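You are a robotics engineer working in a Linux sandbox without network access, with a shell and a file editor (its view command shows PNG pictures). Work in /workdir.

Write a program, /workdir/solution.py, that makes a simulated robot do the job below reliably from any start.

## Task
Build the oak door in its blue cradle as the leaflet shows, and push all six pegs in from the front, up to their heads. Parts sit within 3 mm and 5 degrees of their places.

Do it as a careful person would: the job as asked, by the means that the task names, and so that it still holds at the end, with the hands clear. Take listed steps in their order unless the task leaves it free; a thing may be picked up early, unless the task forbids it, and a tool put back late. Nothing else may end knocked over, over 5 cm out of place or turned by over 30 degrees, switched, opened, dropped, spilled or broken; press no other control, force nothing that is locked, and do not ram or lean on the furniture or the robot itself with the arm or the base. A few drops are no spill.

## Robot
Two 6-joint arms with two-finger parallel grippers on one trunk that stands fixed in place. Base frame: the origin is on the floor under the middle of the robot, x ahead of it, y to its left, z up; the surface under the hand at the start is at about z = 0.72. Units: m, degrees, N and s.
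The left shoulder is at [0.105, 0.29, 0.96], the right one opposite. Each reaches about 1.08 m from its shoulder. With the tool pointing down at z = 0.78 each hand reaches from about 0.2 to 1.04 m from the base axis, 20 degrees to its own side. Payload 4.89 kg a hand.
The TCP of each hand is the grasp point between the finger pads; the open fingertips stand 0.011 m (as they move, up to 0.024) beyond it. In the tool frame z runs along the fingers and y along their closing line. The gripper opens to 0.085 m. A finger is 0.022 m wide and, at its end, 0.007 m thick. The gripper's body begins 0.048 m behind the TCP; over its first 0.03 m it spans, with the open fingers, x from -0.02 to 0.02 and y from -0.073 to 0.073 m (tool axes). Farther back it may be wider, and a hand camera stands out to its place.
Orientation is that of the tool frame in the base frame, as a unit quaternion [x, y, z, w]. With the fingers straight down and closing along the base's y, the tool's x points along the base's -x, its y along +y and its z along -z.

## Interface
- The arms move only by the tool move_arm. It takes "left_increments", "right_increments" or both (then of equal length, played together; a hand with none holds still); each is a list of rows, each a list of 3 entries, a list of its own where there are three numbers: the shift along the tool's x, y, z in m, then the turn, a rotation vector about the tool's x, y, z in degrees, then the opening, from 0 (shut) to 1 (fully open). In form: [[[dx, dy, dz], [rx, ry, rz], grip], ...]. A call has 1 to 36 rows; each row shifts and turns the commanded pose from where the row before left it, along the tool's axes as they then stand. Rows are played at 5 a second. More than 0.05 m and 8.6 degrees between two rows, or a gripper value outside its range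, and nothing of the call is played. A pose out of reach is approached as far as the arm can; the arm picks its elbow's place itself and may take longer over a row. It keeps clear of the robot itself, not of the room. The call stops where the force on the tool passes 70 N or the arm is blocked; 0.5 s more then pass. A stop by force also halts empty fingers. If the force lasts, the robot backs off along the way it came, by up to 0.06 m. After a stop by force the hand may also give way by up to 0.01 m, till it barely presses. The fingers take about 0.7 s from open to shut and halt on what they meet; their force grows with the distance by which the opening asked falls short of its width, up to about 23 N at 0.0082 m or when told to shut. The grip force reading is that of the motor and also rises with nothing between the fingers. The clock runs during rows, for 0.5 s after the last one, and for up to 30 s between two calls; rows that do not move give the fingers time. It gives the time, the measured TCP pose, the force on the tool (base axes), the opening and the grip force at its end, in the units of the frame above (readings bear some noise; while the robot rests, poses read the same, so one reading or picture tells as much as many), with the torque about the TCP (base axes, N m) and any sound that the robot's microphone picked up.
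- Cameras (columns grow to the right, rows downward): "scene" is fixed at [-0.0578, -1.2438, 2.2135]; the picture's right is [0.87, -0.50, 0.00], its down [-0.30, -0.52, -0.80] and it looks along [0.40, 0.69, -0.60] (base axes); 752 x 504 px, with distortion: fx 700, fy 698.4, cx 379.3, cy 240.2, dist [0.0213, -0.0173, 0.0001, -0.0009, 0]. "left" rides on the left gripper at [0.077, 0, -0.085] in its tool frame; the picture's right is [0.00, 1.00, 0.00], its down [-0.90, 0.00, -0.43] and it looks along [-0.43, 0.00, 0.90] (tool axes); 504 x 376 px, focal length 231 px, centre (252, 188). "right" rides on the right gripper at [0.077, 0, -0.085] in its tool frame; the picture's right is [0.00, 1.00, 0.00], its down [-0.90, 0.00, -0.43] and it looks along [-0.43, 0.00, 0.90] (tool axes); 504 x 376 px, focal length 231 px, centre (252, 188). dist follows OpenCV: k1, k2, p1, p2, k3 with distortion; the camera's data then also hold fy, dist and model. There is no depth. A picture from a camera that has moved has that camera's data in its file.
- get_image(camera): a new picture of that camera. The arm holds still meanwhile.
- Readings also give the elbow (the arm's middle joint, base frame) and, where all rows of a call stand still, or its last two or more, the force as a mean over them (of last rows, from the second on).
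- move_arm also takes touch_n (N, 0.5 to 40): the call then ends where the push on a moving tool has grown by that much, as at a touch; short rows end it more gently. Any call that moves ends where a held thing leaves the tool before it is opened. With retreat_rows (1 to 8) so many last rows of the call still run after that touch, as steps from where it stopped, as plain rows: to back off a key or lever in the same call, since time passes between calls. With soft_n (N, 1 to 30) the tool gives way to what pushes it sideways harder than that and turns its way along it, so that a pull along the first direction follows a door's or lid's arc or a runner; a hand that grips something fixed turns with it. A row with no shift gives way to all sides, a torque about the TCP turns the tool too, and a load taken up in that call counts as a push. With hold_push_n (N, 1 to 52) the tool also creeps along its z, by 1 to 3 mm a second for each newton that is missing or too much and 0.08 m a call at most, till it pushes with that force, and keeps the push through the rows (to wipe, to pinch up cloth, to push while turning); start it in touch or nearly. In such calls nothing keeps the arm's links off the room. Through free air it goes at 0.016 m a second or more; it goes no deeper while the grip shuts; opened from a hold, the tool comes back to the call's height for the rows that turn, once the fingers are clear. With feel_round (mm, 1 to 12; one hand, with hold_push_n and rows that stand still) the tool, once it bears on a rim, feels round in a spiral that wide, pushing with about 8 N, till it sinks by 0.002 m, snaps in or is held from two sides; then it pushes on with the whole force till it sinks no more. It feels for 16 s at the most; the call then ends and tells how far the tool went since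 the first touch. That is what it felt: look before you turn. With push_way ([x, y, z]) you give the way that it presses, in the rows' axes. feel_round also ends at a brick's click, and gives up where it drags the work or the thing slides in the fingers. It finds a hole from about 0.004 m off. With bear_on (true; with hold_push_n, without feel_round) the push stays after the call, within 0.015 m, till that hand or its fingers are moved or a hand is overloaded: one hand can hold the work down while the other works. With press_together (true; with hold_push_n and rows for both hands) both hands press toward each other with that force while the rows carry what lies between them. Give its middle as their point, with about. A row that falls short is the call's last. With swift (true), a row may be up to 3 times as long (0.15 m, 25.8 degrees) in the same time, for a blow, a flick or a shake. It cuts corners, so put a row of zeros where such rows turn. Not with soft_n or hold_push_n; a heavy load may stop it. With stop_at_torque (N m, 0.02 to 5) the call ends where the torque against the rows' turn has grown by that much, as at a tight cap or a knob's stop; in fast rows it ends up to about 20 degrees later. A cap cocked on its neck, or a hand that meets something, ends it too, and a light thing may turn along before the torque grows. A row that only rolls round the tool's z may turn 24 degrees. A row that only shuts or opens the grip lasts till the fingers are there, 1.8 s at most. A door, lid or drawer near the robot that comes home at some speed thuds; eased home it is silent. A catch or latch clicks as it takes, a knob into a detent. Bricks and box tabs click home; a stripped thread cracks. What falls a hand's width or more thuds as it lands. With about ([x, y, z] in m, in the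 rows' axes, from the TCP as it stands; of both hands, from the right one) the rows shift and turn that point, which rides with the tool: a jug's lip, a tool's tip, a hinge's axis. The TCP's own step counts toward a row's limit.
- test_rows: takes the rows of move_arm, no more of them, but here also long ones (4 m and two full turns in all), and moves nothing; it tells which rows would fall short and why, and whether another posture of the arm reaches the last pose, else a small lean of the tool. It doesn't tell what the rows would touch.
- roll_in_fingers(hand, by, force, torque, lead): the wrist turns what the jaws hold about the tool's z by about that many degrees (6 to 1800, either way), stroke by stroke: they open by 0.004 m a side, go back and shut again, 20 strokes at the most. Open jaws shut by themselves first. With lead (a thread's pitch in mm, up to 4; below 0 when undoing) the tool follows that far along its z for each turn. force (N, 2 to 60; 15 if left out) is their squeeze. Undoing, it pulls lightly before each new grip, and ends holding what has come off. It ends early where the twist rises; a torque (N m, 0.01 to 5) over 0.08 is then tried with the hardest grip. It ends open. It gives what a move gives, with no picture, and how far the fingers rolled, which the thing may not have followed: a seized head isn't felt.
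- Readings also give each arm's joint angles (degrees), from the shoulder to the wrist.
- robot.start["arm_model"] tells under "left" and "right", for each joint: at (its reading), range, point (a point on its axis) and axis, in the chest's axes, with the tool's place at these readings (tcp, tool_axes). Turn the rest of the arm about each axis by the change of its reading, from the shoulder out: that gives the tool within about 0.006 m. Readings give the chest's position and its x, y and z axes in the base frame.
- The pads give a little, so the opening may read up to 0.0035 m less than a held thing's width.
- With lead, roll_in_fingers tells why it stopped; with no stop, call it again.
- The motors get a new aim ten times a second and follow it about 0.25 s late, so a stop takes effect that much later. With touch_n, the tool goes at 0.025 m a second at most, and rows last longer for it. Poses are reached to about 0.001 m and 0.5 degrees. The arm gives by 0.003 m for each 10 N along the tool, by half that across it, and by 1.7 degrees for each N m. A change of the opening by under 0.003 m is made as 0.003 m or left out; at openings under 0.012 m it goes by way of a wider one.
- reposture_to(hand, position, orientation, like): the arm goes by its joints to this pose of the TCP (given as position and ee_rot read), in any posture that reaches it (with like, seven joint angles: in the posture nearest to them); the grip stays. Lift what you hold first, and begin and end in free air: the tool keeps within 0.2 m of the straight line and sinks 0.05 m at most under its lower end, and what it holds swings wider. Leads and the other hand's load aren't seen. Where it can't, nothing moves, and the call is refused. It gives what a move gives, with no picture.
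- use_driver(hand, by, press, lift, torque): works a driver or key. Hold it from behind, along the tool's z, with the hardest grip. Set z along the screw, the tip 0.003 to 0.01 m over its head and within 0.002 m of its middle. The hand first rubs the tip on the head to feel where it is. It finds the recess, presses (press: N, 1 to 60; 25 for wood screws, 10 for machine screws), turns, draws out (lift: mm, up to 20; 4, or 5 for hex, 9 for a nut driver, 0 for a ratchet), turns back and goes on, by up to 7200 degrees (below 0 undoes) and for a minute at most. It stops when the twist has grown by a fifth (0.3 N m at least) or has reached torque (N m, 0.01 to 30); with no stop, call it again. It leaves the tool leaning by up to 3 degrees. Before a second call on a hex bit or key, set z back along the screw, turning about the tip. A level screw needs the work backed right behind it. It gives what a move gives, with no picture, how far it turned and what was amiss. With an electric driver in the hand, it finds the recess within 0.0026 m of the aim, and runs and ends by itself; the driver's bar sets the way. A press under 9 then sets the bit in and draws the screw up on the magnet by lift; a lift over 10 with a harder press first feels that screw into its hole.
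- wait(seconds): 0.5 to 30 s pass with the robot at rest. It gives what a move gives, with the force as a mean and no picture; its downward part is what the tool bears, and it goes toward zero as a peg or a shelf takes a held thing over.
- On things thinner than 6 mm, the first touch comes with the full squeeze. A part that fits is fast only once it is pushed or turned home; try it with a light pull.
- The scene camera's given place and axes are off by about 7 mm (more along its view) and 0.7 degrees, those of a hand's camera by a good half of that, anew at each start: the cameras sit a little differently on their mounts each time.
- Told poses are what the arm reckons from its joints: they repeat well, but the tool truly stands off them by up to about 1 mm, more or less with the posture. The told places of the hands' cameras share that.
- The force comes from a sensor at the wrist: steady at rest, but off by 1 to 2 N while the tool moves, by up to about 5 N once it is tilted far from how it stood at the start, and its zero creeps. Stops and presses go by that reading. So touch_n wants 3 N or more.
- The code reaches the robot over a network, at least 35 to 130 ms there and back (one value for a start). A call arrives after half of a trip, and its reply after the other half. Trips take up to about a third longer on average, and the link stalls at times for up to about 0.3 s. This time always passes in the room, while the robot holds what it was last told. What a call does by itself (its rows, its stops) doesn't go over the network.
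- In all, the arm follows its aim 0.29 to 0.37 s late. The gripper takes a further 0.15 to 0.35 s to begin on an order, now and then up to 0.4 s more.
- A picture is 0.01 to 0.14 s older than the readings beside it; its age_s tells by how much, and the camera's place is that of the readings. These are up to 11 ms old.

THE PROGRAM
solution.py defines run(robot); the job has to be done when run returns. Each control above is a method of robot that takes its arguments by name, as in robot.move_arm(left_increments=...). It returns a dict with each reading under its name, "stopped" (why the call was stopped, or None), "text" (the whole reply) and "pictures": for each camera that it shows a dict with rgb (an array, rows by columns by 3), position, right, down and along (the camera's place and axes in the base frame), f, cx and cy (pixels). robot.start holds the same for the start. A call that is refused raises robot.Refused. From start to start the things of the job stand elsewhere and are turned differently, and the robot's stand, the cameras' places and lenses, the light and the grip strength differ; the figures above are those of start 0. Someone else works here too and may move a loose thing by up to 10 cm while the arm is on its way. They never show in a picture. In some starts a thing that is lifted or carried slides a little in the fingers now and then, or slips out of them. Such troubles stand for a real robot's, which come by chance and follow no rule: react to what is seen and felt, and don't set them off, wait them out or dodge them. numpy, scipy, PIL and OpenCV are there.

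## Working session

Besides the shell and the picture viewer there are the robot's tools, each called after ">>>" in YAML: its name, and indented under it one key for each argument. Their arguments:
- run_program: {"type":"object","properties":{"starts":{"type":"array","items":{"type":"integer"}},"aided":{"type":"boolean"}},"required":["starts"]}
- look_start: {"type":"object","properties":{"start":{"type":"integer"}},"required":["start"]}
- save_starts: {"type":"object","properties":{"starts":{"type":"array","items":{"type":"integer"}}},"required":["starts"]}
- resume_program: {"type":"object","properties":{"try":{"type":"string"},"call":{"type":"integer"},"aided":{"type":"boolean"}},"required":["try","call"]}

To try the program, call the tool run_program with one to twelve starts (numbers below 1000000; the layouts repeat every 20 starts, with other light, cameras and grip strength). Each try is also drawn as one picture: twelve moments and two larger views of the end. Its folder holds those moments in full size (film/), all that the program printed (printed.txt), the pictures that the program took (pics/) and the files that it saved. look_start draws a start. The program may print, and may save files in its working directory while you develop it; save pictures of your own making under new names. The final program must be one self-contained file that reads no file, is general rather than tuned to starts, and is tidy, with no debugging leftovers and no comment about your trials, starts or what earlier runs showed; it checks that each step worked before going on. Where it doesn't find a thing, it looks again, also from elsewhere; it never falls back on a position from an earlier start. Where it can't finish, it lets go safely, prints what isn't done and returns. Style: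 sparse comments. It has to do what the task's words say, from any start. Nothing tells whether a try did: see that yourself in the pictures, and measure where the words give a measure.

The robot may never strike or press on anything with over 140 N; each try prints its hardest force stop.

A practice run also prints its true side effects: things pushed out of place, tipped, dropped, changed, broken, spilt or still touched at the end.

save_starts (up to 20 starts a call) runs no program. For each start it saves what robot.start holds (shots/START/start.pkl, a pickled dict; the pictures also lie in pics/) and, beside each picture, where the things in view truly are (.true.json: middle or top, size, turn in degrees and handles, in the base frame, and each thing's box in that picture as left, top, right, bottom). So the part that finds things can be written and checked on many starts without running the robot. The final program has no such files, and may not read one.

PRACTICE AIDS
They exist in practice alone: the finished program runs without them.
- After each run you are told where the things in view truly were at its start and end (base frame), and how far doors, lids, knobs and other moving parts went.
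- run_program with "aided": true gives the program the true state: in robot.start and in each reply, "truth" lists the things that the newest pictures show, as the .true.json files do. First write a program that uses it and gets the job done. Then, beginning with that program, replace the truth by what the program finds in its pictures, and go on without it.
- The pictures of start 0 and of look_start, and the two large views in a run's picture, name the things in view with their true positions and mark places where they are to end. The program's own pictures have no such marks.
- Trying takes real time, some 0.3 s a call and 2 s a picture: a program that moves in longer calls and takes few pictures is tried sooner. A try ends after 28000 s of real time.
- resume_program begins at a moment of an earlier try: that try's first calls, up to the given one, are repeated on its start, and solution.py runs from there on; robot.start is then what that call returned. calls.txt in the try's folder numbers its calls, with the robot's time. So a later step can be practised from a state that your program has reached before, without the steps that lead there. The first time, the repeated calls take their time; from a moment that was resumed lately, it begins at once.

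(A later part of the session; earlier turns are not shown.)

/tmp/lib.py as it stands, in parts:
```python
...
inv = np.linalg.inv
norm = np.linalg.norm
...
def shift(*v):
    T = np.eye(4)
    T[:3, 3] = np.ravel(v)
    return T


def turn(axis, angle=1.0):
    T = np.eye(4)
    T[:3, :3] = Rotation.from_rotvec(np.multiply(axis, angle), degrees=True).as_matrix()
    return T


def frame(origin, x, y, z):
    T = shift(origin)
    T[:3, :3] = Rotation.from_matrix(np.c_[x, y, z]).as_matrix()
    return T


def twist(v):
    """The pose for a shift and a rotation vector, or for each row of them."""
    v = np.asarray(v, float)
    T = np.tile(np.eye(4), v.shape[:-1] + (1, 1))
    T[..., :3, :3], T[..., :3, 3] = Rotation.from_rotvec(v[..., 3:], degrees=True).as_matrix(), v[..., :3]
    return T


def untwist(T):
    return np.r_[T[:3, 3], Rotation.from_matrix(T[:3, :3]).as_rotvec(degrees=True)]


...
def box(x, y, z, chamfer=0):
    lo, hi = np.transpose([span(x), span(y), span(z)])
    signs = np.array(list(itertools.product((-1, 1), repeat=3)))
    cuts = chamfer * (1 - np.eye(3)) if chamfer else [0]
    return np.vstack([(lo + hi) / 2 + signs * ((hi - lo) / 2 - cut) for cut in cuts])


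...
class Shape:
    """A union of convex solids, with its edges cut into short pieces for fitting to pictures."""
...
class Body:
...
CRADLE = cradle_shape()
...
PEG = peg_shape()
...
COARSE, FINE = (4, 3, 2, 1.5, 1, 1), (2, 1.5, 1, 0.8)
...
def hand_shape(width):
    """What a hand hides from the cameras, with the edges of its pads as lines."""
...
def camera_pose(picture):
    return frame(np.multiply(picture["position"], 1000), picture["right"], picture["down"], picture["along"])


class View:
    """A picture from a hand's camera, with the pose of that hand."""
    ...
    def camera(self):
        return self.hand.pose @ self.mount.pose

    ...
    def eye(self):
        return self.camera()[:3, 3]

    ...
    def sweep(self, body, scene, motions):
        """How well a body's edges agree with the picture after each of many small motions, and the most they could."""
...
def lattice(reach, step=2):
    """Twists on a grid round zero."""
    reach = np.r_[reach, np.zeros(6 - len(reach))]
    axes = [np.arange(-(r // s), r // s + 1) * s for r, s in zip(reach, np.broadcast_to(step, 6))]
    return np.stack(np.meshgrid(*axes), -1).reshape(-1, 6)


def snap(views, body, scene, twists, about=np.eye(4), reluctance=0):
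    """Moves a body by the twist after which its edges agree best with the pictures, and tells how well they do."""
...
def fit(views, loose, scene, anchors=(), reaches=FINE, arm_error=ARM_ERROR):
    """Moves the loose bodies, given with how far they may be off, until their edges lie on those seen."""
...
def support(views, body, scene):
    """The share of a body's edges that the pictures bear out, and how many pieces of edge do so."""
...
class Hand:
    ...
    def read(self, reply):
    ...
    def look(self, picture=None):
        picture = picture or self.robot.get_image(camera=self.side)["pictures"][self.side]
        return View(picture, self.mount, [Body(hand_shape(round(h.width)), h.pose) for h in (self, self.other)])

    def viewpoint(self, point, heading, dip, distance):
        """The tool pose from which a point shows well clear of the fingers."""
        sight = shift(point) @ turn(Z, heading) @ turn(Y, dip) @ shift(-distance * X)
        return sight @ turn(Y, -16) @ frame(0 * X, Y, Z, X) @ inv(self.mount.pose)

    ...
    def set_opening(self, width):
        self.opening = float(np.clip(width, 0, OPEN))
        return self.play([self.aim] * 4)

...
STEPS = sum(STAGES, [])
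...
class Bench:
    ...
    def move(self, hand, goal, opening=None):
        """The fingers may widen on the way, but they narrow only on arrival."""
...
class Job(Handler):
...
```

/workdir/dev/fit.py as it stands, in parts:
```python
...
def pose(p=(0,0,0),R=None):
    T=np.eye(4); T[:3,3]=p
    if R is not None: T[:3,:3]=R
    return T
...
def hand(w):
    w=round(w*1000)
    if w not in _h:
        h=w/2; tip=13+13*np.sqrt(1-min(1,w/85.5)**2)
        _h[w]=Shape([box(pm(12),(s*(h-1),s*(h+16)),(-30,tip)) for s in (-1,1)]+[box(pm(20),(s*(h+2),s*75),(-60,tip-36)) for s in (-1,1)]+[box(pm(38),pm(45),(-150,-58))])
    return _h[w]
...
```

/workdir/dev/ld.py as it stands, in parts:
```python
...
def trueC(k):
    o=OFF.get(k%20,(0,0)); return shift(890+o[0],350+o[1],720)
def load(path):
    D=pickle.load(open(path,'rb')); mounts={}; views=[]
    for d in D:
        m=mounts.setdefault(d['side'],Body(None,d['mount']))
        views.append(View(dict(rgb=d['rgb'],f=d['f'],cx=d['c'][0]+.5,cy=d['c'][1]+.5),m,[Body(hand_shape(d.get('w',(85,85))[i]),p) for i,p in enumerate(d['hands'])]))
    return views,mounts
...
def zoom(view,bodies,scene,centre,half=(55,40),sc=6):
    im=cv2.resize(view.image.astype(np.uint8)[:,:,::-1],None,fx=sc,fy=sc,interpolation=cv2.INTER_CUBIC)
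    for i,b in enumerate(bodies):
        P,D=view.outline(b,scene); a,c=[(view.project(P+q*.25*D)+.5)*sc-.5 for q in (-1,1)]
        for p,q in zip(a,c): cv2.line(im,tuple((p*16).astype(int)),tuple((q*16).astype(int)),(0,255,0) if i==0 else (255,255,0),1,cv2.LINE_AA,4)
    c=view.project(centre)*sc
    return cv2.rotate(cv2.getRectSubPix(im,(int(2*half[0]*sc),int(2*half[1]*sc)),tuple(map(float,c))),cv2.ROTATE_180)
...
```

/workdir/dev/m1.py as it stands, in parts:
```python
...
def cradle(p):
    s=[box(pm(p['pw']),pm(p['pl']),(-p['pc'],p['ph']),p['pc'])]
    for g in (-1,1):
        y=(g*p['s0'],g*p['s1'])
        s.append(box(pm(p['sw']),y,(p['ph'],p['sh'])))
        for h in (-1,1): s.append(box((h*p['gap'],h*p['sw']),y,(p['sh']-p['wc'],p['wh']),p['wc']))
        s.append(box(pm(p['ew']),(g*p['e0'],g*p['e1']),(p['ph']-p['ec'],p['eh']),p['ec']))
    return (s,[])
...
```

>>> run_program:
  starts: [228,229,230,231,232,233,234,235,236,237,238,239]
  aided: false

```text
start 228: the program ran to its end; ended at 789 s after 347 calls; force stops 0; side effects: none; picture: runs/051_start228/film.png
truly, at the start (base frame, m): grooved door stile middle [0.769, 0.382, 0.742], turned -87.0 degrees; grooved door stile middle [0.655, 0.363, 0.742], turned -84.0 degrees; end door rail middle [0.71, 0.64, 0.823], turned -90.0 degrees; centre door rail middle [0.91, 0.64, 0.823], turned -90.0 degrees; end door rail middle [0.81, 0.64, 0.823], turned -90.0 degrees; raised door panel middle [0.84, 0.03, 0.798], turned -90.0 degrees; raised door panel middle [0.92, 0.03, 0.798], turned -90.0 degrees; square headed peg middle [0.741, 0.115, 0.753], turned -90.0 degrees; square headed peg middle [0.741, 0.077, 0.753], turned -90.0 degrees; square headed peg middle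 [0.741, 0.039, 0.753], turned -90.0 degrees; square headed peg middle [0.741, 0.001, 0.753], turned -90.0 degrees; square headed peg middle [0.741, -0.037, 0.753], turned -90.0 degrees; square headed peg middle [0.741, -0.075, 0.753], turned -90.0 degrees
truly, at the end (base frame, m): grooved door stile middle [0.89, 0.35, 0.792], turned -90.0 degrees; grooved door stile middle [0.89, 0.35, 0.967], turned -90.0 degrees; end door rail middle [0.89, 0.508, 0.88], turned -90.0 degrees; centre door rail middle [0.89, 0.35, 0.88], turned -90.0 degrees; end door rail middle [0.89, 0.193, 0.88], turned 90.0 degrees; raised door panel middle [0.89, 0.429, 0.879], turned 90.0 degrees; raised door panel middle [0.89, 0.271, 0.879], turned -90.0 degrees; square headed peg middle [0.882, 0.508, 0.798], turned -90.0 degrees; square headed peg middle [0.882, 0.35, 0.798], turned -89.0 degrees; square headed peg middle [0.882, 0.193, 0.798], turned -91.0 degrees; square headed peg middle [0.882, 0.507, 0.962], turned -89.0 degrees; square headed peg middle [0.882, 0.35, 0.962], turned -90.0 degrees; square headed peg middle [0.882, 0.193, 0.962], turned -90.0 degrees
The door is built and all six pegs are in.

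start 229: the program ran to its end; ended at 797 s after 345 calls; force stops 0; side effects: none; picture: runs/051_start229/film.png
truly, at the start (base frame, m): grooved door stile middle [0.789, 0.35, 0.742], turned -98.0 degrees; grooved door stile middle [0.661, 0.373, 0.742], turned -93.0 degrees; end door rail middle [0.71, 0.64, 0.823], turned -90.0 degrees; centre door rail middle [0.91, 0.64, 0.823], turned -90.0 degrees; end door rail middle [0.81, 0.64, 0.823], turned -90.0 degrees; raised door panel middle [0.84, 0.03, 0.798], turned -90.0 degrees; raised door panel middle [0.92, 0.03, 0.798], turned -90.0 degrees; square headed peg middle [0.741, 0.115, 0.753], turned -90.0 degrees; square headed peg middle [0.741, 0.077, 0.753], turned -90.0 degrees; square headed peg middle [0.741, 0.039, 0.753], turned -90.0 degrees; square headed peg middle [0.741, 0.001, 0.753], turned -90.0 degrees; square headed peg middle [0.741, -0.037, 0.753], turned -90.0 degrees; square headed peg middle [0.741, -0.075, 0.753], turned -90.0 degrees
truly, at the end (base frame, m): grooved door stile middle [0.89, 0.35, 0.792], turned -90.0 degrees; grooved door stile middle [0.89, 0.349, 0.967], turned -90.0 degrees; end door rail middle [0.89, 0.507, 0.88], turned -90.0 degrees; centre door rail middle [0.89, 0.349, 0.88], turned -90.0 degrees; end door rail middle [0.89, 0.192, 0.88], turned 90.0 degrees; raised door panel middle [0.89, 0.428, 0.879], turned -90.0 degrees; raised door panel middle [0.89, 0.27, 0.879], turned -90.0 degrees; square headed peg middle [0.882, 0.507, 0.798], turned -90.0 degrees; square headed peg middle [0.882, 0.349, 0.798], turned -90.0 degrees; square headed peg middle [0.882, 0.192, 0.798], turned -91.0 degrees; square headed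 peg middle [0.881, 0.507, 0.962], turned -91.0 degrees; square headed peg middle [0.882, 0.349, 0.962], turned -91.0 degrees; square headed peg middle [0.882, 0.191, 0.962], turned -90.0 degrees
The door is built and all six pegs are in.

start 230: the program ran to its end; ended at 1299 s after 533 calls; force stops 0; side effects: none; picture: runs/051_start230/film.png
truly, at the start (base frame, m): grooved door stile middle [0.738, 0.177, 0.742], turned -78.0 degrees; grooved door stile middle [0.62, 0.151, 0.742], turned -92.0 degrees; end door rail middle [0.66, 0.49, 0.823], turned -90.0 degrees; centre door rail middle [0.86, 0.49, 0.823], turned -90.0 degrees; end door rail middle [0.76, 0.49, 0.823], turned -90.0 degrees; raised door panel middle [0.79, -0.12, 0.798], turned -90.0 degrees; raised door panel middle [0.87, -0.12, 0.798], turned -90.0 degrees; square headed peg middle [0.691, -0.035, 0.753], turned -90.0 degrees; square headed peg middle [0.691, -0.073, 0.753], turned -90.0 degrees; square headed peg middle [0.691, -0.111, 0.753], turned -90.0 degrees; square headed peg middle [0.691, -0.149, 0.753], turned -90.0 degrees; square headed peg middle [0.691, -0.187, 0.753], turned -90.0 degrees; square headed peg middle [0.691, -0.225, 0.753], turned -90.0 degrees
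truly, at the end (base frame, m): grooved door stile middle [0.84, 0.2, 0.792], turned -90.0 degrees; grooved door stile middle [0.84, 0.2, 0.967], turned -90.0 degrees; end door rail middle [0.84, 0.358, 0.88], turned -90.0 degrees; centre door rail middle [0.84, 0.2, 0.88], turned -90.0 degrees; end door rail middle [0.84, 0.042, 0.88], turned 90.0 degrees; raised door panel middle [0.84, 0.279, 0.879], turned -90.0 degrees; raised door panel middle [0.84, 0.12, 0.879], turned -90.0 degrees; square headed peg middle [0.832, 0.357, 0.798], turned -89.0 degrees; square headed peg middle [0.832, 0.2, 0.798], turned -90.0 degrees; square headed peg middle [0.832, 0.042, 0.798], turned -89.0 degrees; square headed peg middle [0.832, 0.357, 0.962], turned -89.0 degrees; square headed peg middle [0.832, 0.2, 0.962], turned -90.0 degrees; square headed peg middle [0.832, 0.042, 0.962], turned -103.0 degrees
The door is built and all six pegs are in.

start 231: the program ran to its end; ended at 891 s after 386 calls; force stops 0; side effects: none; picture: runs/051_start231/film.png
truly, at the start (base frame, m): grooved door stile middle [0.748, 0.276, 0.742], turned -100.0 degrees; grooved door stile middle [0.625, 0.219, 0.742], turned -84.0 degrees; end door rail middle [0.66, 0.59, 0.823], turned -90.0 degrees; centre door rail middle [0.86, 0.59, 0.823], turned -90.0 degrees; end door rail middle [0.76, 0.59, 0.823], turned -90.0 degrees; raised door panel middle [0.79, -0.02, 0.798], turned -90.0 degrees; raised door panel middle [0.87, -0.02, 0.798], turned -90.0 degrees; square headed peg middle [0.691, 0.065, 0.753], turned -90.0 degrees; square headed peg middle [0.691, 0.027, 0.753], turned -90.0 degrees; square headed peg middle [0.691, -0.011, 0.753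], turned -90.0 degrees; square headed peg middle [0.691, -0.049, 0.753], turned -90.0 degrees; square headed peg middle [0.691, -0.087, 0.753], turned -90.0 degrees; square headed peg middle [0.691, -0.125, 0.753], turned -90.0 degrees
truly, at the end (base frame, m): grooved door stile middle [0.84, 0.3, 0.792], turned -90.0 degrees; grooved door stile middle [0.84, 0.3, 0.967], turned -90.0 degrees; end door rail middle [0.84, 0.457, 0.88], turned -90.0 degrees; centre door rail middle [0.84, 0.3, 0.88], turned -90.0 degrees; end door rail middle [0.84, 0.142, 0.88], turned 90.0 degrees; raised door panel middle [0.84, 0.378, 0.879], turned -90.0 degrees; raised door panel middle [0.84, 0.22, 0.879], turned -90.0 degrees; square headed peg middle [0.832, 0.457, 0.798], turned -89.0 degrees; square headed peg middle [0.832, 0.3, 0.798], turned -90.0 degrees; square headed peg middle [0.832, 0.142, 0.798], turned -90.0 degrees; square headed peg middle [0.832, 0.458, 0.962], turned -90.0 degrees; square headed peg middle [0.832, 0.3, 0.962], turned -90.0 degrees; square headed peg middle [0.832, 0.142, 0.962], turned -103.0 degrees
The door is built and all six pegs are in.

start 232: the program ran to its end; ended at 976 s after 425 calls; force stops 0; side effects: none; picture: runs/051_start232/film.png
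truly, at the start (base frame, m): grooved door stile middle [0.788, 0.396, 0.742], turned -84.0 degrees; grooved door stile middle [0.697, 0.42, 0.742], turned -92.0 degrees; end door rail middle [0.71, 0.64, 0.823], turned -90.0 degrees; centre door rail middle [0.91, 0.64, 0.823], turned -90.0 degrees; end door rail middle [0.81, 0.64, 0.823], turned -90.0 degrees; raised door panel middle [0.84, 0.03, 0.798], turned -90.0 degrees; raised door panel middle [0.92, 0.03, 0.798], turned -90.0 degrees; square headed peg middle [0.741, 0.115, 0.753], turned -90.0 degrees; square headed peg middle [0.741, 0.077, 0.753], turned -90.0 degrees; square headed peg middle [0.741, 0.039, 0.753], turned -90.0 degrees; square headed peg middle [0.741, 0.001, 0.753], turned -90.0 degrees; square headed peg middle [0.741, -0.037, 0.753], turned -90.0 degrees; square headed peg middle [0.741, -0.075, 0.753], turned -90.0 degrees
truly, at the end (base frame, m): grooved door stile middle [0.89, 0.351, 0.792], turned -90.0 degrees; grooved door stile middle [0.89, 0.351, 0.967], turned -90.0 degrees; end door rail middle [0.89, 0.193, 0.88], turned 90.0 degrees; centre door rail middle [0.89, 0.351, 0.88], turned -90.0 degrees; end door rail middle [0.89, 0.508, 0.88], turned -90.0 degrees; raised door panel middle [0.89, 0.43, 0.879], turned -90.0 degrees; raised door panel middle [0.89, 0.271, 0.879], turned -90.0 degrees; square headed peg middle [0.882, 0.508, 0.798], turned -90.0 degrees; square headed peg middle [0.882, 0.351, 0.798], turned -90.0 degrees; square headed peg middle [0.882, 0.193, 0.798], turned -90.0 degrees; square headed peg middle [0.882, 0.509, 0.962], turned 89.0 degrees; square headed peg middle [0.882, 0.351, 0.962], turned -90.0 degrees; square headed peg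 middle [0.882, 0.193, 0.962], turned -90.0 degrees
The door is built and all six pegs are in.

start 233: the program ran to its end; ended at 801 s after 354 calls; force stops 0; side effects: none; picture: runs/051_start233/film.png
truly, at the start (base frame, m): grooved door stile middle [0.802, 0.097, 0.742], turned -88.0 degrees; grooved door stile middle [0.658, 0.15, 0.742], turned -113.0 degrees; end door rail middle [0.71, 0.44, 0.823], turned -90.0 degrees; centre door rail middle [0.91, 0.44, 0.823], turned -90.0 degrees; end door rail middle [0.81, 0.44, 0.823], turned -90.0 degrees; raised door panel middle [0.84, -0.17, 0.798], turned -90.0 degrees; raised door panel middle [0.92, -0.17, 0.798], turned -90.0 degrees; square headed peg middle [0.741, -0.085, 0.753], turned -90.0 degrees; square headed peg middle [0.741, -0.123, 0.753], turned -90.0 degrees; square headed peg middle [0.741, -0.161, 0.753], turned -90.0 degrees; square headed peg middle [0.741, -0.199, 0.753], turned -90.0 degrees; square headed peg middle [0.741, -0.237, 0.753], turned -90.0 degrees; square headed peg middle [0.741, -0.275, 0.753], turned -90.0 degrees
truly, at the end (base frame, m): grooved door stile middle [0.89, 0.15, 0.792], turned -90.0 degrees; grooved door stile middle [0.89, 0.15, 0.967], turned 90.0 degrees; end door rail middle [0.89, 0.307, 0.88], turned -90.0 degrees; centre door rail middle [0.89, 0.15, 0.88], turned -90.0 degrees; end door rail middle [0.89, -0.007, 0.88], turned 90.0 degrees; raised door panel middle [0.89, 0.228, 0.879], turned -90.0 degrees; raised door panel middle [0.89, 0.071, 0.879], turned 90.0 degrees; square headed peg middle [0.882, 0.307, 0.798], turned -89.0 degrees; square headed peg middle [0.882, 0.15, 0.798], turned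 -89.0 degrees; square headed peg middle [0.882, -0.007, 0.798], turned -91.0 degrees; square headed peg middle [0.882, 0.308, 0.962], turned -91.0 degrees; square headed peg middle [0.882, 0.15, 0.962], turned -89.0 degrees; square headed peg middle [0.882, -0.007, 0.962], turned -90.0 degrees
The door is built and all six pegs are in.

start 234: the program ran to its end; ended at 884 s after 388 calls; force stops 0; side effects: none; picture: runs/051_start234/film.png
truly, at the start (base frame, m): grooved door stile middle [0.751, 0.393, 0.742], turned -91.0 degrees; grooved door stile middle [0.812, 0.309, 0.742], turned -93.0 degrees; end door rail middle [0.71, 0.64, 0.823], turned -90.0 degrees; centre door rail middle [0.91, 0.64, 0.823], turned -90.0 degrees; end door rail middle [0.81, 0.64, 0.823], turned -90.0 degrees; raised door panel middle [0.84, 0.03, 0.798], turned -90.0 degrees; raised door panel middle [0.92, 0.03, 0.798], turned -90.0 degrees; square headed peg middle [0.741, 0.115, 0.753], turned -90.0 degrees; square headed peg middle [0.741, 0.077, 0.753], turned -90.0 degrees; square headed peg middle [0.741, 0.039, 0.753], turned -90.0 degrees; square headed peg middle [0.741, 0.001, 0.753], turned -90.0 degrees; square headed peg middle [0.741, -0.037, 0.753], turned -90.0 degrees; square headed peg middle [0.741, -0.075, 0.753], turned -90.0 degrees
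truly, at the end (base frame, m): grooved door stile middle [0.89, 0.35, 0.792], turned -90.0 degrees; grooved door stile middle [0.89, 0.35, 0.967], turned -90.0 degrees; end door rail middle [0.89, 0.508, 0.88], turned -90.0 degrees; centre door rail middle [0.89, 0.351, 0.88], turned -90.0 degrees; end door rail middle [0.89, 0.192, 0.88], turned 90.0 degrees; raised door panel middle [0.89, 0.429, 0.879], turned -90.0 degrees; raised door panel middle [0.89, 0.271, 0.879], turned -90.0 degrees; square headed peg middle [0.882, 0.507, 0.798], turned -89.0 degrees; square headed peg middle [0.882, 0.35, 0.798], turned -90.0 degrees; square headed peg middle [0.882, 0.192, 0.798], turned -90.0 degrees; square headed peg middle [0.881, 0.508, 0.962], turned -90.0 degrees; square headed peg middle [0.882, 0.35, 0.962], turned -89.0 degrees; square headed peg middle [0.882, 0.193, 0.962], turned -90.0 degrees
The door is built and all six pegs are in.

start 235: the program ran to its end; ended at 811 s after 363 calls; force stops 0; side effects: none; picture: runs/051_start235/film.png
truly, at the start (base frame, m): grooved door stile middle [0.692, 0.166, 0.742], turned -87.0 degrees; grooved door stile middle [0.612, 0.164, 0.742], turned -84.0 degrees; end door rail middle [0.66, 0.39, 0.823], turned -90.0 degrees; centre door rail middle [0.86, 0.39, 0.823], turned -90.0 degrees; end door rail middle [0.76, 0.39, 0.823], turned -90.0 degrees; raised door panel middle [0.79, -0.22, 0.798], turned -90.0 degrees; raised door panel middle [0.87, -0.22, 0.798], turned -90.0 degrees; square headed peg middle [0.691, -0.135, 0.753], turned -90.0 degrees; square headed peg middle [0.691, -0.173, 0.753], turned -90.0 degrees; square headed peg middle [0.691, -0.211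, 0.753], turned -90.0 degrees; square headed peg middle [0.691, -0.249, 0.753], turned -90.0 degrees; square headed peg middle [0.691, -0.287, 0.753], turned -90.0 degrees; square headed peg middle [0.691, -0.325, 0.753], turned -90.0 degrees
truly, at the end (base frame, m): grooved door stile middle [0.84, 0.1, 0.792], turned -90.0 degrees; grooved door stile middle [0.84, 0.1, 0.967], turned 90.0 degrees; end door rail middle [0.84, 0.257, 0.88], turned -90.0 degrees; centre door rail middle [0.84, 0.1, 0.88], turned -90.0 degrees; end door rail middle [0.84, -0.057, 0.88], turned 90.0 degrees; raised door panel middle [0.84, 0.178, 0.879], turned -90.0 degrees; raised door panel middle [0.84, 0.022, 0.879], turned -90.0 degrees; square headed peg middle [0.832, 0.258, 0.798], turned -91.0 degrees; square headed peg middle [0.832, 0.1, 0.798], turned -89.0 degrees; square headed peg middle [0.832, -0.057, 0.798], turned -90.0 degrees; square headed peg middle [0.832, 0.257, 0.962], turned -87.0 degrees; square headed peg middle [0.832, 0.1, 0.962], turned -90.0 degrees; square headed peg middle [0.832, -0.057, 0.962], turned -90.0 degrees
The door is built and all six pegs are in.

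start 236: the program ran to its end; ended at 777 s after 338 calls; force stops 0; side effects: none; picture: runs/051_start236/film.png
truly, at the start (base frame, m): grooved door stile middle [0.744, 0.236, 0.742], turned -96.0 degrees; grooved door stile middle [0.672, 0.192, 0.742], turned -94.0 degrees; end door rail middle [0.66, 0.49, 0.823], turned -90.0 degrees; centre door rail middle [0.86, 0.49, 0.823], turned -90.0 degrees; end door rail middle [0.76, 0.49, 0.823], turned -90.0 degrees; raised door panel middle [0.79, -0.12, 0.798], turned -90.0 degrees; raised door panel middle [0.87, -0.12, 0.798], turned -90.0 degrees; square headed peg middle [0.691, -0.035, 0.753], turned -90.0 degrees; square headed peg middle [0.691, -0.073, 0.753], turned -90.0 degrees; square headed peg middle [0.691, -0.111, 0.753], turned -90.0 degrees; square headed peg middle [0.691, -0.149, 0.753], turned -90.0 degrees; square headed peg middle [0.691, -0.187, 0.753], turned -90.0 degrees; square headed peg middle [0.691, -0.225, 0.753], turned -90.0 degrees
truly, at the end (base frame, m): grooved door stile middle [0.84, 0.2, 0.792], turned -90.0 degrees; grooved door stile middle [0.84, 0.2, 0.967], turned -90.0 degrees; end door rail middle [0.84, 0.358, 0.88], turned -90.0 degrees; centre door rail middle [0.84, 0.2, 0.88], turned -90.0 degrees; end door rail middle [0.84, 0.042, 0.88], turned 90.0 degrees; raised door panel middle [0.84, 0.278, 0.879], turned -90.0 degrees; raised door panel middle [0.84, 0.12, 0.879], turned -90.0 degrees; square headed peg middle [0.832, 0.358, 0.798], turned -91.0 degrees; square headed peg middle [0.832, 0.2, 0.798], turned -91.0 degrees; square headed peg middle [0.832, 0.043, 0.798], turned -90.0 degrees; square headed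 peg middle [0.831, 0.358, 0.962], turned -91.0 degrees; square headed peg middle [0.832, 0.2, 0.962], turned -89.0 degrees; square headed peg middle [0.832, 0.042, 0.962], turned -90.0 degrees
The door is built and all six pegs are in.

start 237: the program ran to its end; ended at 809 s after 343 calls; force stops 0; side effects: none; picture: runs/051_start237/film.png
truly, at the start (base frame, m): grooved door stile middle [0.709, 0.236, 0.742], turned -82.0 degrees; grooved door stile middle [0.617, 0.192, 0.742], turned -81.0 degrees; end door rail middle [0.66, 0.49, 0.823], turned -90.0 degrees; centre door rail middle [0.86, 0.49, 0.823], turned -90.0 degrees; end door rail middle [0.76, 0.49, 0.823], turned -90.0 degrees; raised door panel middle [0.79, -0.12, 0.798], turned -90.0 degrees; raised door panel middle [0.87, -0.12, 0.798], turned -90.0 degrees; square headed peg middle [0.691, -0.035, 0.753], turned -90.0 degrees; square headed peg middle [0.691, -0.073, 0.753], turned -90.0 degrees; square headed peg middle [0.691, -0.111, 0.753], turned -90.0 degrees; square headed peg middle [0.691, -0.149, 0.753], turned -90.0 degrees; square headed peg middle [0.691, -0.187, 0.753], turned -90.0 degrees; square headed peg middle [0.691, -0.225, 0.753], turned -90.0 degrees
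truly, at the end (base frame, m): grooved door stile middle [0.84, 0.201, 0.792], turned -90.0 degrees; grooved door stile middle [0.84, 0.201, 0.968], turned -90.0 degrees; end door rail middle [0.84, 0.358, 0.88], turned -90.0 degrees; centre door rail middle [0.84, 0.201, 0.88], turned -90.0 degrees; end door rail middle [0.84, 0.043, 0.88], turned 90.0 degrees; raised door panel middle [0.84, 0.281, 0.879], turned -90.0 degrees; raised door panel middle [0.84, 0.123, 0.879], turned -90.0 degrees; square headed peg middle [0.832, 0.358, 0.798], turned -91.0 degrees; square headed peg middle [0.832, 0.2, 0.798], turned -90.0 degrees; square headed peg middle [0.832, 0.043, 0.798], turned -90.0 degrees; square headed peg middle [0.832, 0.359, 0.962], turned -91.0 degrees; square headed peg middle [0.832, 0.202, 0.962], turned -91.0 degrees; square headed peg middle [0.832, 0.044, 0.962], turned -90.0 degrees
The door is built and all six pegs are in.

start 238: the program ran to its end; ended at 802 s after 353 calls; force stops 0; side effects: none; picture: runs/051_start238/film.png
truly, at the start (base frame, m): grooved door stile middle [0.783, 0.358, 0.742], turned -81.0 degrees; grooved door stile middle [0.66, 0.351, 0.742], turned -98.0 degrees; end door rail middle [0.71, 0.64, 0.823], turned -90.0 degrees; centre door rail middle [0.91, 0.64, 0.823], turned -90.0 degrees; end door rail middle [0.81, 0.64, 0.823], turned -90.0 degrees; raised door panel middle [0.84, 0.03, 0.798], turned -90.0 degrees; raised door panel middle [0.92, 0.03, 0.798], turned -90.0 degrees; square headed peg middle [0.741, 0.115, 0.753], turned -90.0 degrees; square headed peg middle [0.741, 0.077, 0.753], turned -90.0 degrees; square headed peg middle [0.741, 0.039, 0.753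], turned -90.0 degrees; square headed peg middle [0.741, 0.001, 0.753], turned -90.0 degrees; square headed peg middle [0.741, -0.037, 0.753], turned -90.0 degrees; square headed peg middle [0.741, -0.075, 0.753], turned -90.0 degrees
truly, at the end (base frame, m): grooved door stile middle [0.89, 0.35, 0.792], turned -90.0 degrees; grooved door stile middle [0.89, 0.35, 0.967], turned -90.0 degrees; end door rail middle [0.89, 0.507, 0.88], turned -90.0 degrees; centre door rail middle [0.89, 0.35, 0.88], turned -90.0 degrees; end door rail middle [0.89, 0.193, 0.88], turned 90.0 degrees; raised door panel middle [0.89, 0.429, 0.879], turned -90.0 degrees; raised door panel middle [0.89, 0.271, 0.879], turned -90.0 degrees; square headed peg middle [0.882, 0.508, 0.798], turned -90.0 degrees; square headed peg middle [0.882, 0.35, 0.798], turned -90.0 degrees; square headed peg middle [0.882, 0.193, 0.798], turned -90.0 degrees; square headed peg middle [0.882, 0.508, 0.962], turned -89.0 degrees; square headed peg middle [0.882, 0.35, 0.962], turned -89.0 degrees; square headed peg middle [0.882, 0.193, 0.962], turned -90.0 degrees
The door is built and all six pegs are in.

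start 239: the program ran to its end; ended at 858 s after 364 calls; force stops 0; side effects: none; picture: runs/051_start239/film.png
truly, at the start (base frame, m): grooved door stile middle [0.807, 0.168, 0.742], turned -87.0 degrees; grooved door stile middle [0.736, 0.189, 0.742], turned -90.0 degrees; end door rail middle [0.71, 0.44, 0.823], turned -90.0 degrees; centre door rail middle [0.91, 0.44, 0.823], turned -90.0 degrees; end door rail middle [0.81, 0.44, 0.823], turned -90.0 degrees; raised door panel middle [0.84, -0.17, 0.798], turned -90.0 degrees; raised door panel middle [0.92, -0.17, 0.798], turned -90.0 degrees; square headed peg middle [0.741, -0.085, 0.753], turned -90.0 degrees; square headed peg middle [0.741, -0.123, 0.753], turned -90.0 degrees; square headed peg middle [0.741, -0.161, 0.753], turned -90.0 degrees; square headed peg middle [0.741, -0.199, 0.753], turned -90.0 degrees; square headed peg middle [0.741, -0.237, 0.753], turned -90.0 degrees; square headed peg middle [0.741, -0.275, 0.753], turned -90.0 degrees
truly, at the end (base frame, m): grooved door stile middle [0.89, 0.15, 0.792], turned 90.0 degrees; grooved door stile middle [0.89, 0.15, 0.967], turned 90.0 degrees; end door rail middle [0.89, 0.307, 0.88], turned -90.0 degrees; centre door rail middle [0.89, 0.15, 0.88], turned -90.0 degrees; end door rail middle [0.89, -0.008, 0.88], turned 90.0 degrees; raised door panel middle [0.89, 0.228, 0.879], turned -90.0 degrees; raised door panel middle [0.89, 0.07, 0.879], turned 90.0 degrees; square headed peg middle [0.882, 0.308, 0.798], turned -91.0 degrees; square headed peg middle [0.882, 0.15, 0.798], turned -90.0 degrees; square headed peg middle [0.882, -0.007, 0.798], turned -91.0 degrees; square headed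 peg middle [0.882, 0.307, 0.962], turned -89.0 degrees; square headed peg middle [0.882, 0.15, 0.962], turned -90.0 degrees; square headed peg middle [0.882, -0.008, 0.962], turned -90.0 degrees
The door is built and all six pegs are in.
```

```bash
cd /workdir; grep -c wait runs/051_*/calls.txt | tr '\n' ' '; cat > dev/pegview.py <<'E'
import pickle,sys
k=int(sys.argv[1]); P=[float(a) for a in sys.argv[2:5]]; s=pickle.load(open(f'shots/{k%20}/start.pkl','rb'))
src=open('/tmp/lib.py').read()+f'''
def run(robot):
    class R:
        def __getattr__(s,k): return getattr(robot,k)
    r=R(); pic=dict(position=[0,0,0],right=X,down=Y,along=Z,rgb=np.zeros(3))
    r.start={{**robot.start,"arm_model":{s["arm_model"]!r},"chest position":{list(map(float,s["chest position"]))!r},"pictures":dict(left=pic,right=pic)}}
    job=Job(r); P=np.array({P!r}); hand=min(job.hands,key=lambda h:norm(h.pose[:3,3]-P))
    hand.mount.pose=frame(np.array([77,0,-85.]),Y,(-.9,0,-.436),(-.436,0,.9)); job.seen=True; job.cradle.pose=shift(P[0]+28,P[1]+157.5,720)
    job.loose=[Body(s.shape,job.cradle.pose@s.pose) for s in STEPS]; hand.set_opening(85)
    for dip,d in ((20,175),(32,175)):
        job.move(hand,hand.viewpoint(P,0,dip,d)); hand.look()
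'''
open('solution.py','w').write(src)
E
python3 dev/pegview.py 231 812 142 962
```

```text
runs/051_start228/calls.txt:0 runs/051_start229/calls.txt:0 runs/051_start230/calls.txt:1 runs/051_start231/calls.txt:1 runs/051_start232/calls.txt:2 runs/051_start233/calls.txt:0 runs/051_start234/calls.txt:0 runs/051_start235/calls.txt:0 runs/051_start236/calls.txt:0 runs/051_start237/calls.txt:0 runs/051_start238/calls.txt:0 runs/051_start239/calls.txt:0 
```

>>> resume_program:
  try: "051_start231"
  call: 385

```text
start 231: the program ran to its end; ended at 893 s after 5 calls; force stops 0; side effects: none; picture: runs/052_start231/film.png
truly, at the start (base frame, m): grooved door stile middle [0.748, 0.276, 0.742], turned -100.0 degrees; grooved door stile middle [0.625, 0.219, 0.742], turned -84.0 degrees; end door rail middle [0.66, 0.59, 0.823], turned -90.0 degrees; centre door rail middle [0.86, 0.59, 0.823], turned -90.0 degrees; end door rail middle [0.76, 0.59, 0.823], turned -90.0 degrees; raised door panel middle [0.79, -0.02, 0.798], turned -90.0 degrees; raised door panel middle [0.87, -0.02, 0.798], turned -90.0 degrees; square headed peg middle [0.691, 0.065, 0.753], turned -90.0 degrees; square headed peg middle [0.691, 0.027, 0.753], turned -90.0 degrees; square headed peg middle [0.691, -0.011, 0.753], turned -90.0 degrees; square headed peg middle [0.691, -0.049, 0.753], turned -90.0 degrees; square headed peg middle [0.691, -0.087, 0.753], turned -90.0 degrees; square headed peg middle [0.691, -0.125, 0.753], turned -90.0 degrees
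truly, at the end (base frame, m): grooved door stile middle [0.84, 0.3, 0.792], turned -90.0 degrees; grooved door stile middle [0.84, 0.3, 0.967], turned -90.0 degrees; end door rail middle [0.84, 0.457, 0.88], turned -90.0 degrees; centre door rail middle [0.84, 0.3, 0.88], turned -90.0 degrees; end door rail middle [0.84, 0.142, 0.88], turned 90.0 degrees; raised door panel middle [0.84, 0.378, 0.879], turned -90.0 degrees; raised door panel middle [0.84, 0.22, 0.879], turned -90.0 degrees; square headed peg middle [0.832, 0.457, 0.798], turned -89.0 degrees; square headed peg middle [0.832, 0.3, 0.798], turned -90.0 degrees; square headed peg middle [0.832, 0.142, 0.798], turned -90.0 degrees; square headed peg middle [0.832, 0.458, 0.962], turned -90.0 degrees; square headed peg middle [0.832, 0.3, 0.962], turned -90.0 degrees; square headed peg middle [0.832, 0.142, 0.962], turned -103.0 degrees; door leaflet middle [1.034, -0.025, 0.853], turned -87.0 degrees
```

```bash
cd /workdir; python3 dev/pegview.py 230 812 42 962
```

```text
(no output)
```

>>> resume_program:
  try: "051_start230"
  call: 532

```text
start 230: the program ran to its end; ended at 1300 s after 5 calls; force stops 0; side effects: none; picture: runs/053_start230/film.png
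truly, at the start (base frame, m): grooved door stile middle [0.738, 0.177, 0.742], turned -78.0 degrees; grooved door stile middle [0.62, 0.151, 0.742], turned -92.0 degrees; end door rail middle [0.66, 0.49, 0.823], turned -90.0 degrees; centre door rail middle [0.86, 0.49, 0.823], turned -90.0 degrees; end door rail middle [0.76, 0.49, 0.823], turned -90.0 degrees; raised door panel middle [0.79, -0.12, 0.798], turned -90.0 degrees; raised door panel middle [0.87, -0.12, 0.798], turned -90.0 degrees; square headed peg middle [0.691, -0.035, 0.753], turned -90.0 degrees; square headed peg middle [0.691, -0.073, 0.753], turned -90.0 degrees; square headed peg middle [0.691, -0.111, 0.753], turned -90.0 degrees; square headed peg middle [0.691, -0.149, 0.753], turned -90.0 degrees; square headed peg middle [0.691, -0.187, 0.753], turned -90.0 degrees; square headed peg middle [0.691, -0.225, 0.753], turned -90.0 degrees
truly, at the end (base frame, m): grooved door stile middle [0.84, 0.2, 0.792], turned -90.0 degrees; grooved door stile middle [0.84, 0.2, 0.967], turned -90.0 degrees; end door rail middle [0.84, 0.358, 0.88], turned -90.0 degrees; centre door rail middle [0.84, 0.2, 0.88], turned -90.0 degrees; end door rail middle [0.84, 0.042, 0.88], turned 90.0 degrees; raised door panel middle [0.84, 0.279, 0.879], turned -90.0 degrees; raised door panel middle [0.84, 0.12, 0.879], turned -90.0 degrees; square headed peg middle [0.832, 0.357, 0.798], turned -89.0 degrees; square headed peg middle [0.832, 0.2, 0.798], turned -90.0 degrees; square headed peg middle [0.832, 0.042, 0.798], turned -89.0 degrees; square headed peg middle [0.832, 0.357, 0.962], turned -89.0 degrees; square headed peg middle [0.832, 0.2, 0.962], turned -90.0 degrees; square headed peg middle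 [0.832, 0.042, 0.962], turned -103.0 degrees; door leaflet middle [1.036, -0.054, 0.853], turned -93.0 degrees
```

```bash
cd /workdir; cp /tmp/solution_v15.py solution.py; ls runs/05[2-9]_*/pics/*.png
```

```text
runs/052_start231/pics/435_right.png
runs/052_start231/pics/437_right.png
runs/053_start230/pics/590_right.png
runs/053_start230/pics/592_right.png
```

```bash
cd /workdir; export OMP_NUM_THREADS=1 OPENBLAS_NUM_THREADS=1; cat > /tmp/y5.py <<'E'
exec(open('/workdir/dev/ld.py').read())
ims=[]
for run,k in (('052_start231',231),('053_start230',230)):
    C=trueC(k); mount=Body(None,np.eye(4)); V=[]
    for f in sorted(glob.glob(f'/workdir/runs/{run}/pics/*.png')):
        d=json.load(open(f[:-3]+'json')); d['rgb']=cv2.imread(f)[:,:,::-1]; T=camera_pose(d); u,_,vt=np.linalg.svd(T[:3,:3]); T[:3,:3]=u@vt
        V.append(View(d,mount,[Body(Shape([box(1,1,(-900,-899))]),T)]))
    B={s.name:Body(s.shape,C@s.pose) for s in STEPS}; peg=B['upper right peg']; scene=list(B.values()); door=[b for b in scene if b.shape is not PEG]
    for v in V:
        tw=lattice((8,8,8),1); M=v.camera()@twist(tw)@inv(v.camera()); s=sum(v.sweep(b,scene,M)[0] for b in door); v.hand.pose=inv(M[s.argmax()])@v.hand.pose
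    fit(V,{},scene,door,COARSE[1:]+FINE,(2,1)); p0=peg.pose
    fit(V,{peg:(1,1,1,15,2,2)},scene,door,COARSE[2:]+FINE,(.3,.1)); print(k,'peg off its place (mm, deg)',untwist(inv(p0)@peg.pose),support(V,peg,scene))
    for v in V: ims.append(zoom(v,[],scene,peg.pose[:3,3],(34,28),7))
cv2.imwrite('/workdir/v/y5.png',np.hstack(ims))
E
python3 /tmp/y5.py
```

```text
231 peg off its place (mm, deg) [-0.18  0.59 -0.15 10.51 -0.14 -0.17] (np.float64(0.7141753148961412), np.float64(19.024648804879376))
230 peg off its place (mm, deg) [-0.03  0.61 -0.38 10.87 -0.33  0.13] (np.float64(0.7545180928479504), np.float64(21.89785693970131))
```

View /workdir/v/y5.png

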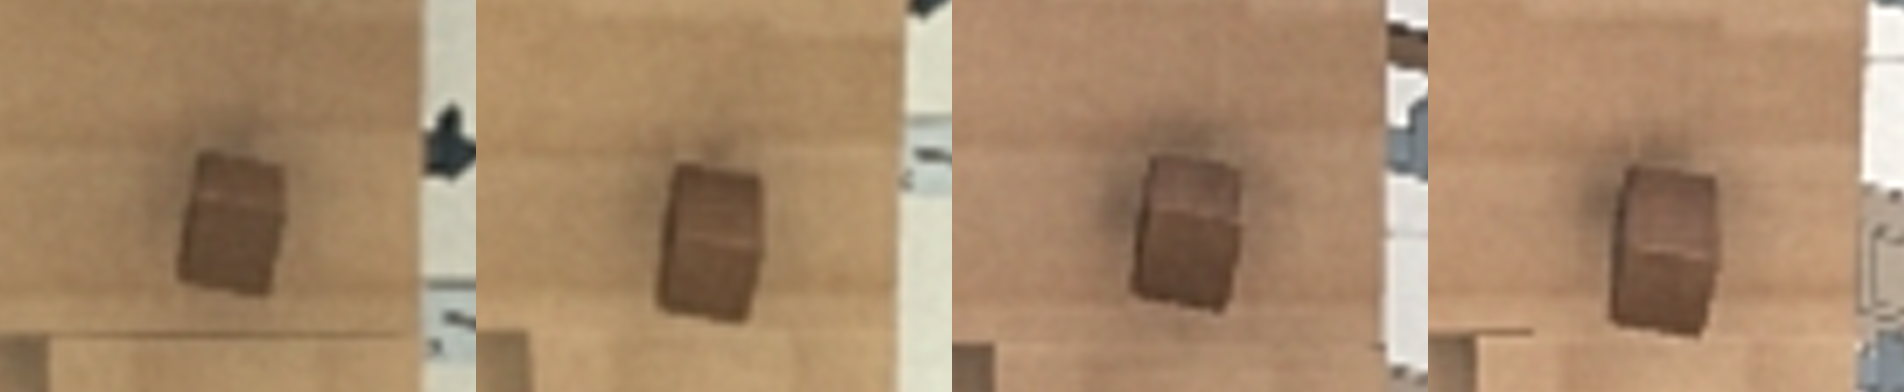

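```bash
cd /workdir; export OMP_NUM_THREADS=1 OPENBLAS_NUM_THREADS=1; cat > dev/rolls.py <<'E'
exec(open('/workdir/dev/ld.py').read())
def rolls(run,last=14):
    k=int(run.split('start')[1]); C=trueC(k); mount=Body(None,np.eye(4)); V=[]
    B={s.name:Body(s.shape,C@s.pose) for s in STEPS}; scene=list(B.values())+[Body(CRADLE,C)]; door=[b for b in scene if b.shape is not PEG]; res={}
    for f in sorted(glob.glob(f'{run}/pics/*.png'))[-last:]:
        d=json.load(open(f[:-3]+'json')); d['rgb']=cv2.imread(f)[:,:,::-1]; T=camera_pose(d); u,_,vt=np.linalg.svd(T[:3,:3]); T[:3,:3]=u@vt
        m=Body(None,frame(np.array([77,0,-85.]),Y,(-.9,0,-.436),(-.436,0,.9))); v=View(d,m,[Body(hand_shape(14),T@inv(m.pose))])
        if T[0,2]<.4 or norm((T-C)[:2,3])>330 or sum(v.sweep(b,scene,np.eye(4)[None])[1] for b in door)<2000: continue
        tw=lattice((8,8,8),1.3); M=v.camera()@twist(tw)@inv(v.camera()); s=sum(v.sweep(b,scene,M)[0] for b in door); v.hand.pose=inv(M[s.argmax()])@v.hand.pose
        fit([v],{},scene,door,COARSE[1:]+FINE,(2,1))
        for n,peg in B.items():
            if peg.shape is PEG and norm(peg.pose[:3,3]-v.eye())<270:
                p0=peg.pose; best=[]
                for r in range(-42,45,3):
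                    peg.pose=p0@turn(X,r); best.append((snap([v],peg,scene,lattice((0.6,1.2,1.2),.6)),r,peg.pose))
                s,r,peg.pose=max(best,key=lambda b:b[0]); fit([v],{peg:(.6,.6,.6,5,.7,.7)},scene,[],FINE[1:],(.1,.03)); sup=support([v],peg,scene)
                if sup[0]>.55 and sup[1]>5: res.setdefault(n,[]).append(int(round(untwist(inv(p0)@peg.pose)[3])))
                peg.pose=p0
    print(k,{''.join(w[0] for w in n.split()[:2]):r for n,r in res.items()},flush=True)
for run in sys.argv[1:]: rolls(run)
E
R=(runs/051_*); (timeout 560 python3 dev/rolls.py ${R[@]:0:6} > /tmp/z0.txt 2>&1 & timeout 560 python3 dev/rolls.py ${R[@]:6:6} > /tmp/z1.txt 2>&1; wait); cat /tmp/z0.txt /tmp/z1.txt; sed -n '/^def squared/,/^$/p;/^def peg_shape/,/^$/p' /tmp/lib.py; sed -n '/^# Grips with which/,/^# How each kind/p' /tmp/lib.py
```

```text
228 {}
229 {'ll': [-1], 'ul': [-1], 'uc': [-5], 'ur': [-1]}
230 {'uc': [-12]}
231 {'ul': [-12], 'uc': [2], 'ur': [-2]}
232 {'ul': [-4], 'uc': [0]}
233 {'ll': [4], 'ul': [-3], 'uc': [8]}
234 {'ll': [1]}
235 {'ll': [-1], 'ul': [1], 'uc': [-1]}
236 {'ll': [0], 'ul': [-1, 1], 'uc': [0, 7]}
237 {'ll': [-2], 'ul': [0]}
238 {'ll': [3], 'ul': [-4, 0], 'uc': [11]}
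239 {'ll': [0], 'ul': [5], 'uc': [-11]}
def peg_shape():
    profile = [(-2.5, 3.6), (12.5, 3.6), (19.5, 2.1)]
    shaft = np.vstack([ring(x, 0, 0, radius - 0.3, 8) for x, radius in profile])
    return Shape([box((-19.5, -2.5), 5, 5), shaft], [ring(19.5, 0, 0, 2, 6)], piece=4, edged=1, profile=profile)

def squared(hold, width):
    """The pads turn a part square and centre it between them."""
    axis = hold[:3, abs(hold[1, :3]).argmax()]
    pads = shift((fingertip(width) - 7) * Z)
    tilt = Rotation.align_vectors([Y], [axis * np.sign(axis[1])])[0].as_rotvec(degrees=True)
    hold = pads @ turn(tilt) @ inv(pads) @ hold
    return shift(-hold[1, 3] * Y) @ hold

# Grips with which a part goes to its seat, for a part that faces as the door does.
GRIPS = {shape: roomy(shape, grips) for shape, grips in (
    (STILE, grips_through(0, 7, 22, 14)), (END_RAIL, RAIL_GRIPS), (CENTRE_RAIL, RAIL_GRIPS), (PEG, PEG_GRIPS),
    (PANEL, grips_through(0, 28, 14, 11) + grips_through(0.3, 40, 14, 11) + grips_through(1.5, 63, 7.6, 8)))}


@lru_cache(None)
def any_grips(shape):
    """Grips that only have to lift a part, however it lies."""
    if shape is STILE:
        points = [y * Y for y in (0, -25, 25, -45, 45, -70, 70)]
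        shallow = [(0, y, z) for y in (0, -60, 60, -110, 110) for z in (-14, 14)]
        return roomy(shape, grips_round(X, 22, points) + grips_round(Z, 45, points)
                     + grips_round(X, 22, shallow, cost=2))
    if shape is PANEL:
        points = [(0, 0, z) for z in (-30, 30)] + [(0, y, z) for y in (-22, 22) for z in (-30, 0, 30)]
        rim = [(0, y, z) for y in (-52, 0, 52) for z in (-62, 0, 62) if y or z]
        return roomy(shape, grips_round(X, 14, points, 6) + grips_round(X, 7.6, rim, 6) + grips_under_rim())
    if shape is PEG:
        ways = [(abs(skew) / 7, skew, 10 + abs(skew) / 5, x * X, 90) for skew in range(-40, 41, 20) for x in (-11, -6)]
        ways += [(4 + abs(skew) / 7 + abs(y) / 3, 90 + skew, 39, (abs(skew) / 3, y, 0), 10 if y else 90)
                 for skew in (0, -15, 15) for y in (0, -6, 6)]
        standing = grips_round(Y, 10, [-11 * X], 2, 4) + grips_round(Z, 10, [-11 * X], 2, 4)
        return sum((grips_on_lying_peg(*way) for way in ways), standing)
    points, tenons = [z * Z for z in (0, -25, 25, -50, 50)], [z * Z for z in (-80, 80)]
    shallow = [(0, y, z) for y in (-14, 14) for z in (0, -50, 50)]
    return roomy(shape, grips_round(X, 22, points) + grips_round(Y, 45, points) + grips_round(X, 22, shallow, cost=2)
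                 + grips_round(X, 8, tenons) + grips_round(Y, 28, tenons))


def squared(hold, width):
    """The pads turn a part square and centre it between them."""
    axis = hold[:3, abs(hold[1, :3]).argmax()]
    pads = shift((fingertip(width) - 7) * Z)
    tilt = Rotation.align_vectors([Y], [axis * np.sign(axis[1])])[0].as_rotvec(degrees=True)
    hold = pads @ turn(tilt) @ inv(pads) @ hold
    return shift(-hold[1, 3] * Y) @ hold


def opening_for(shape, width):
    return min(OPEN, width + 2 * MARGIN[shape])


def pad_at(lean, depth, width):
    """The tool leaning back from a point that lies on its lower pad, by depth short of the tip."""
    approach = from_above(Y, -lean)
    closing = np.cross(approach, Y)
    return inv(grip(0, closing, closing * width / 2, approach, 1, width, depth).hold)


def tipping_arc(length):
    """Tool poses that swing a lying panel up about its far edge, and the panel's lie once they close on it."""
    rises = np.linspace(0, 35, 15)
    arc = [shift(apply(turn(Y, rise), (2 - length) * X)) @ pad_at(lean, 2.5, WIDE)
           for rise, lean in zip(rises, np.interp(rises, (0, 20, 35), (18, 22, 30)))]
    grasp = shift(apply(turn(Y, 55), (42 - length) * X - 7 * Z)) @ pad_at(35, 0, 14)
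    return arc + [grasp], turn(Y, 55) @ shift(-length / 2 * X)


class Step:
    """The way runs from where the part is lined up by eye to just before it meets its hosts.

    Sway is how far the hosts give before they bear.
    """

    def __init__(self, name, shape, place, way, hosts=(), facing=UPRIGHT, sway=0):
        self.name, self.shape, self.way, self.hosts, self.facing, self.sway = name, shape, way, hosts, facing, sway
        self.pose, self.out = shift(place) @ facing, way[-1] / norm(way[-1])


def leaflet():
    """The leaflet's stages; the steps within one may be taken in any order."""
    lower = Step("lower stile", STILE, 72.5 * Z, [60 * Z, 41 * Z])
    rails = [Step(f"{name} rail", shape, y * Y + 160 * Z, [53 * Z, 35 * Z], [lower], facing)
             for name, shape, y, facing in zip(("left", "centre", "right"), (END_RAIL, CENTRE_RAIL, END_RAIL), JOINTS,
                                               (UPRIGHT, UPRIGHT, HALF_TURNS[2]))]
    panels = [Step(f"{name} panel", PANEL, y * Y + 159.5 * Z, [147 * Z - 32 * X, 145 * Z - 14 * X, 144 * Z], hosts)
              for name, y, hosts in (("left", PITCH / 2, rails[:2]), ("right", -PITCH / 2, rails[1:]))]
    upper = Step("upper stile", STILE, 247.5 * Z, [55 * Z, 35 * Z], rails, HALF_TURNS[1])
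    pegs = [[Step(f"{row} {name} peg", PEG, y * Y + z * Z - 8.5 * X, [-38 * X, -26 * X], [host], sway=sway)
             for name, y in zip(("left", "centre", "right"), JOINTS)]
            for row, z, host, sway in (("lower", 78, lower, 0), ("upper", 242, upper, 10))]
    return [[lower], [rails[0], rails[2], rails[1]], panels, [upper], *pegs]


STAGES = leaflet()
STEPS = sum(STAGES, [])

# How each kind of part is laid out: variants (shape, resting pose), yaws, search reach.
```

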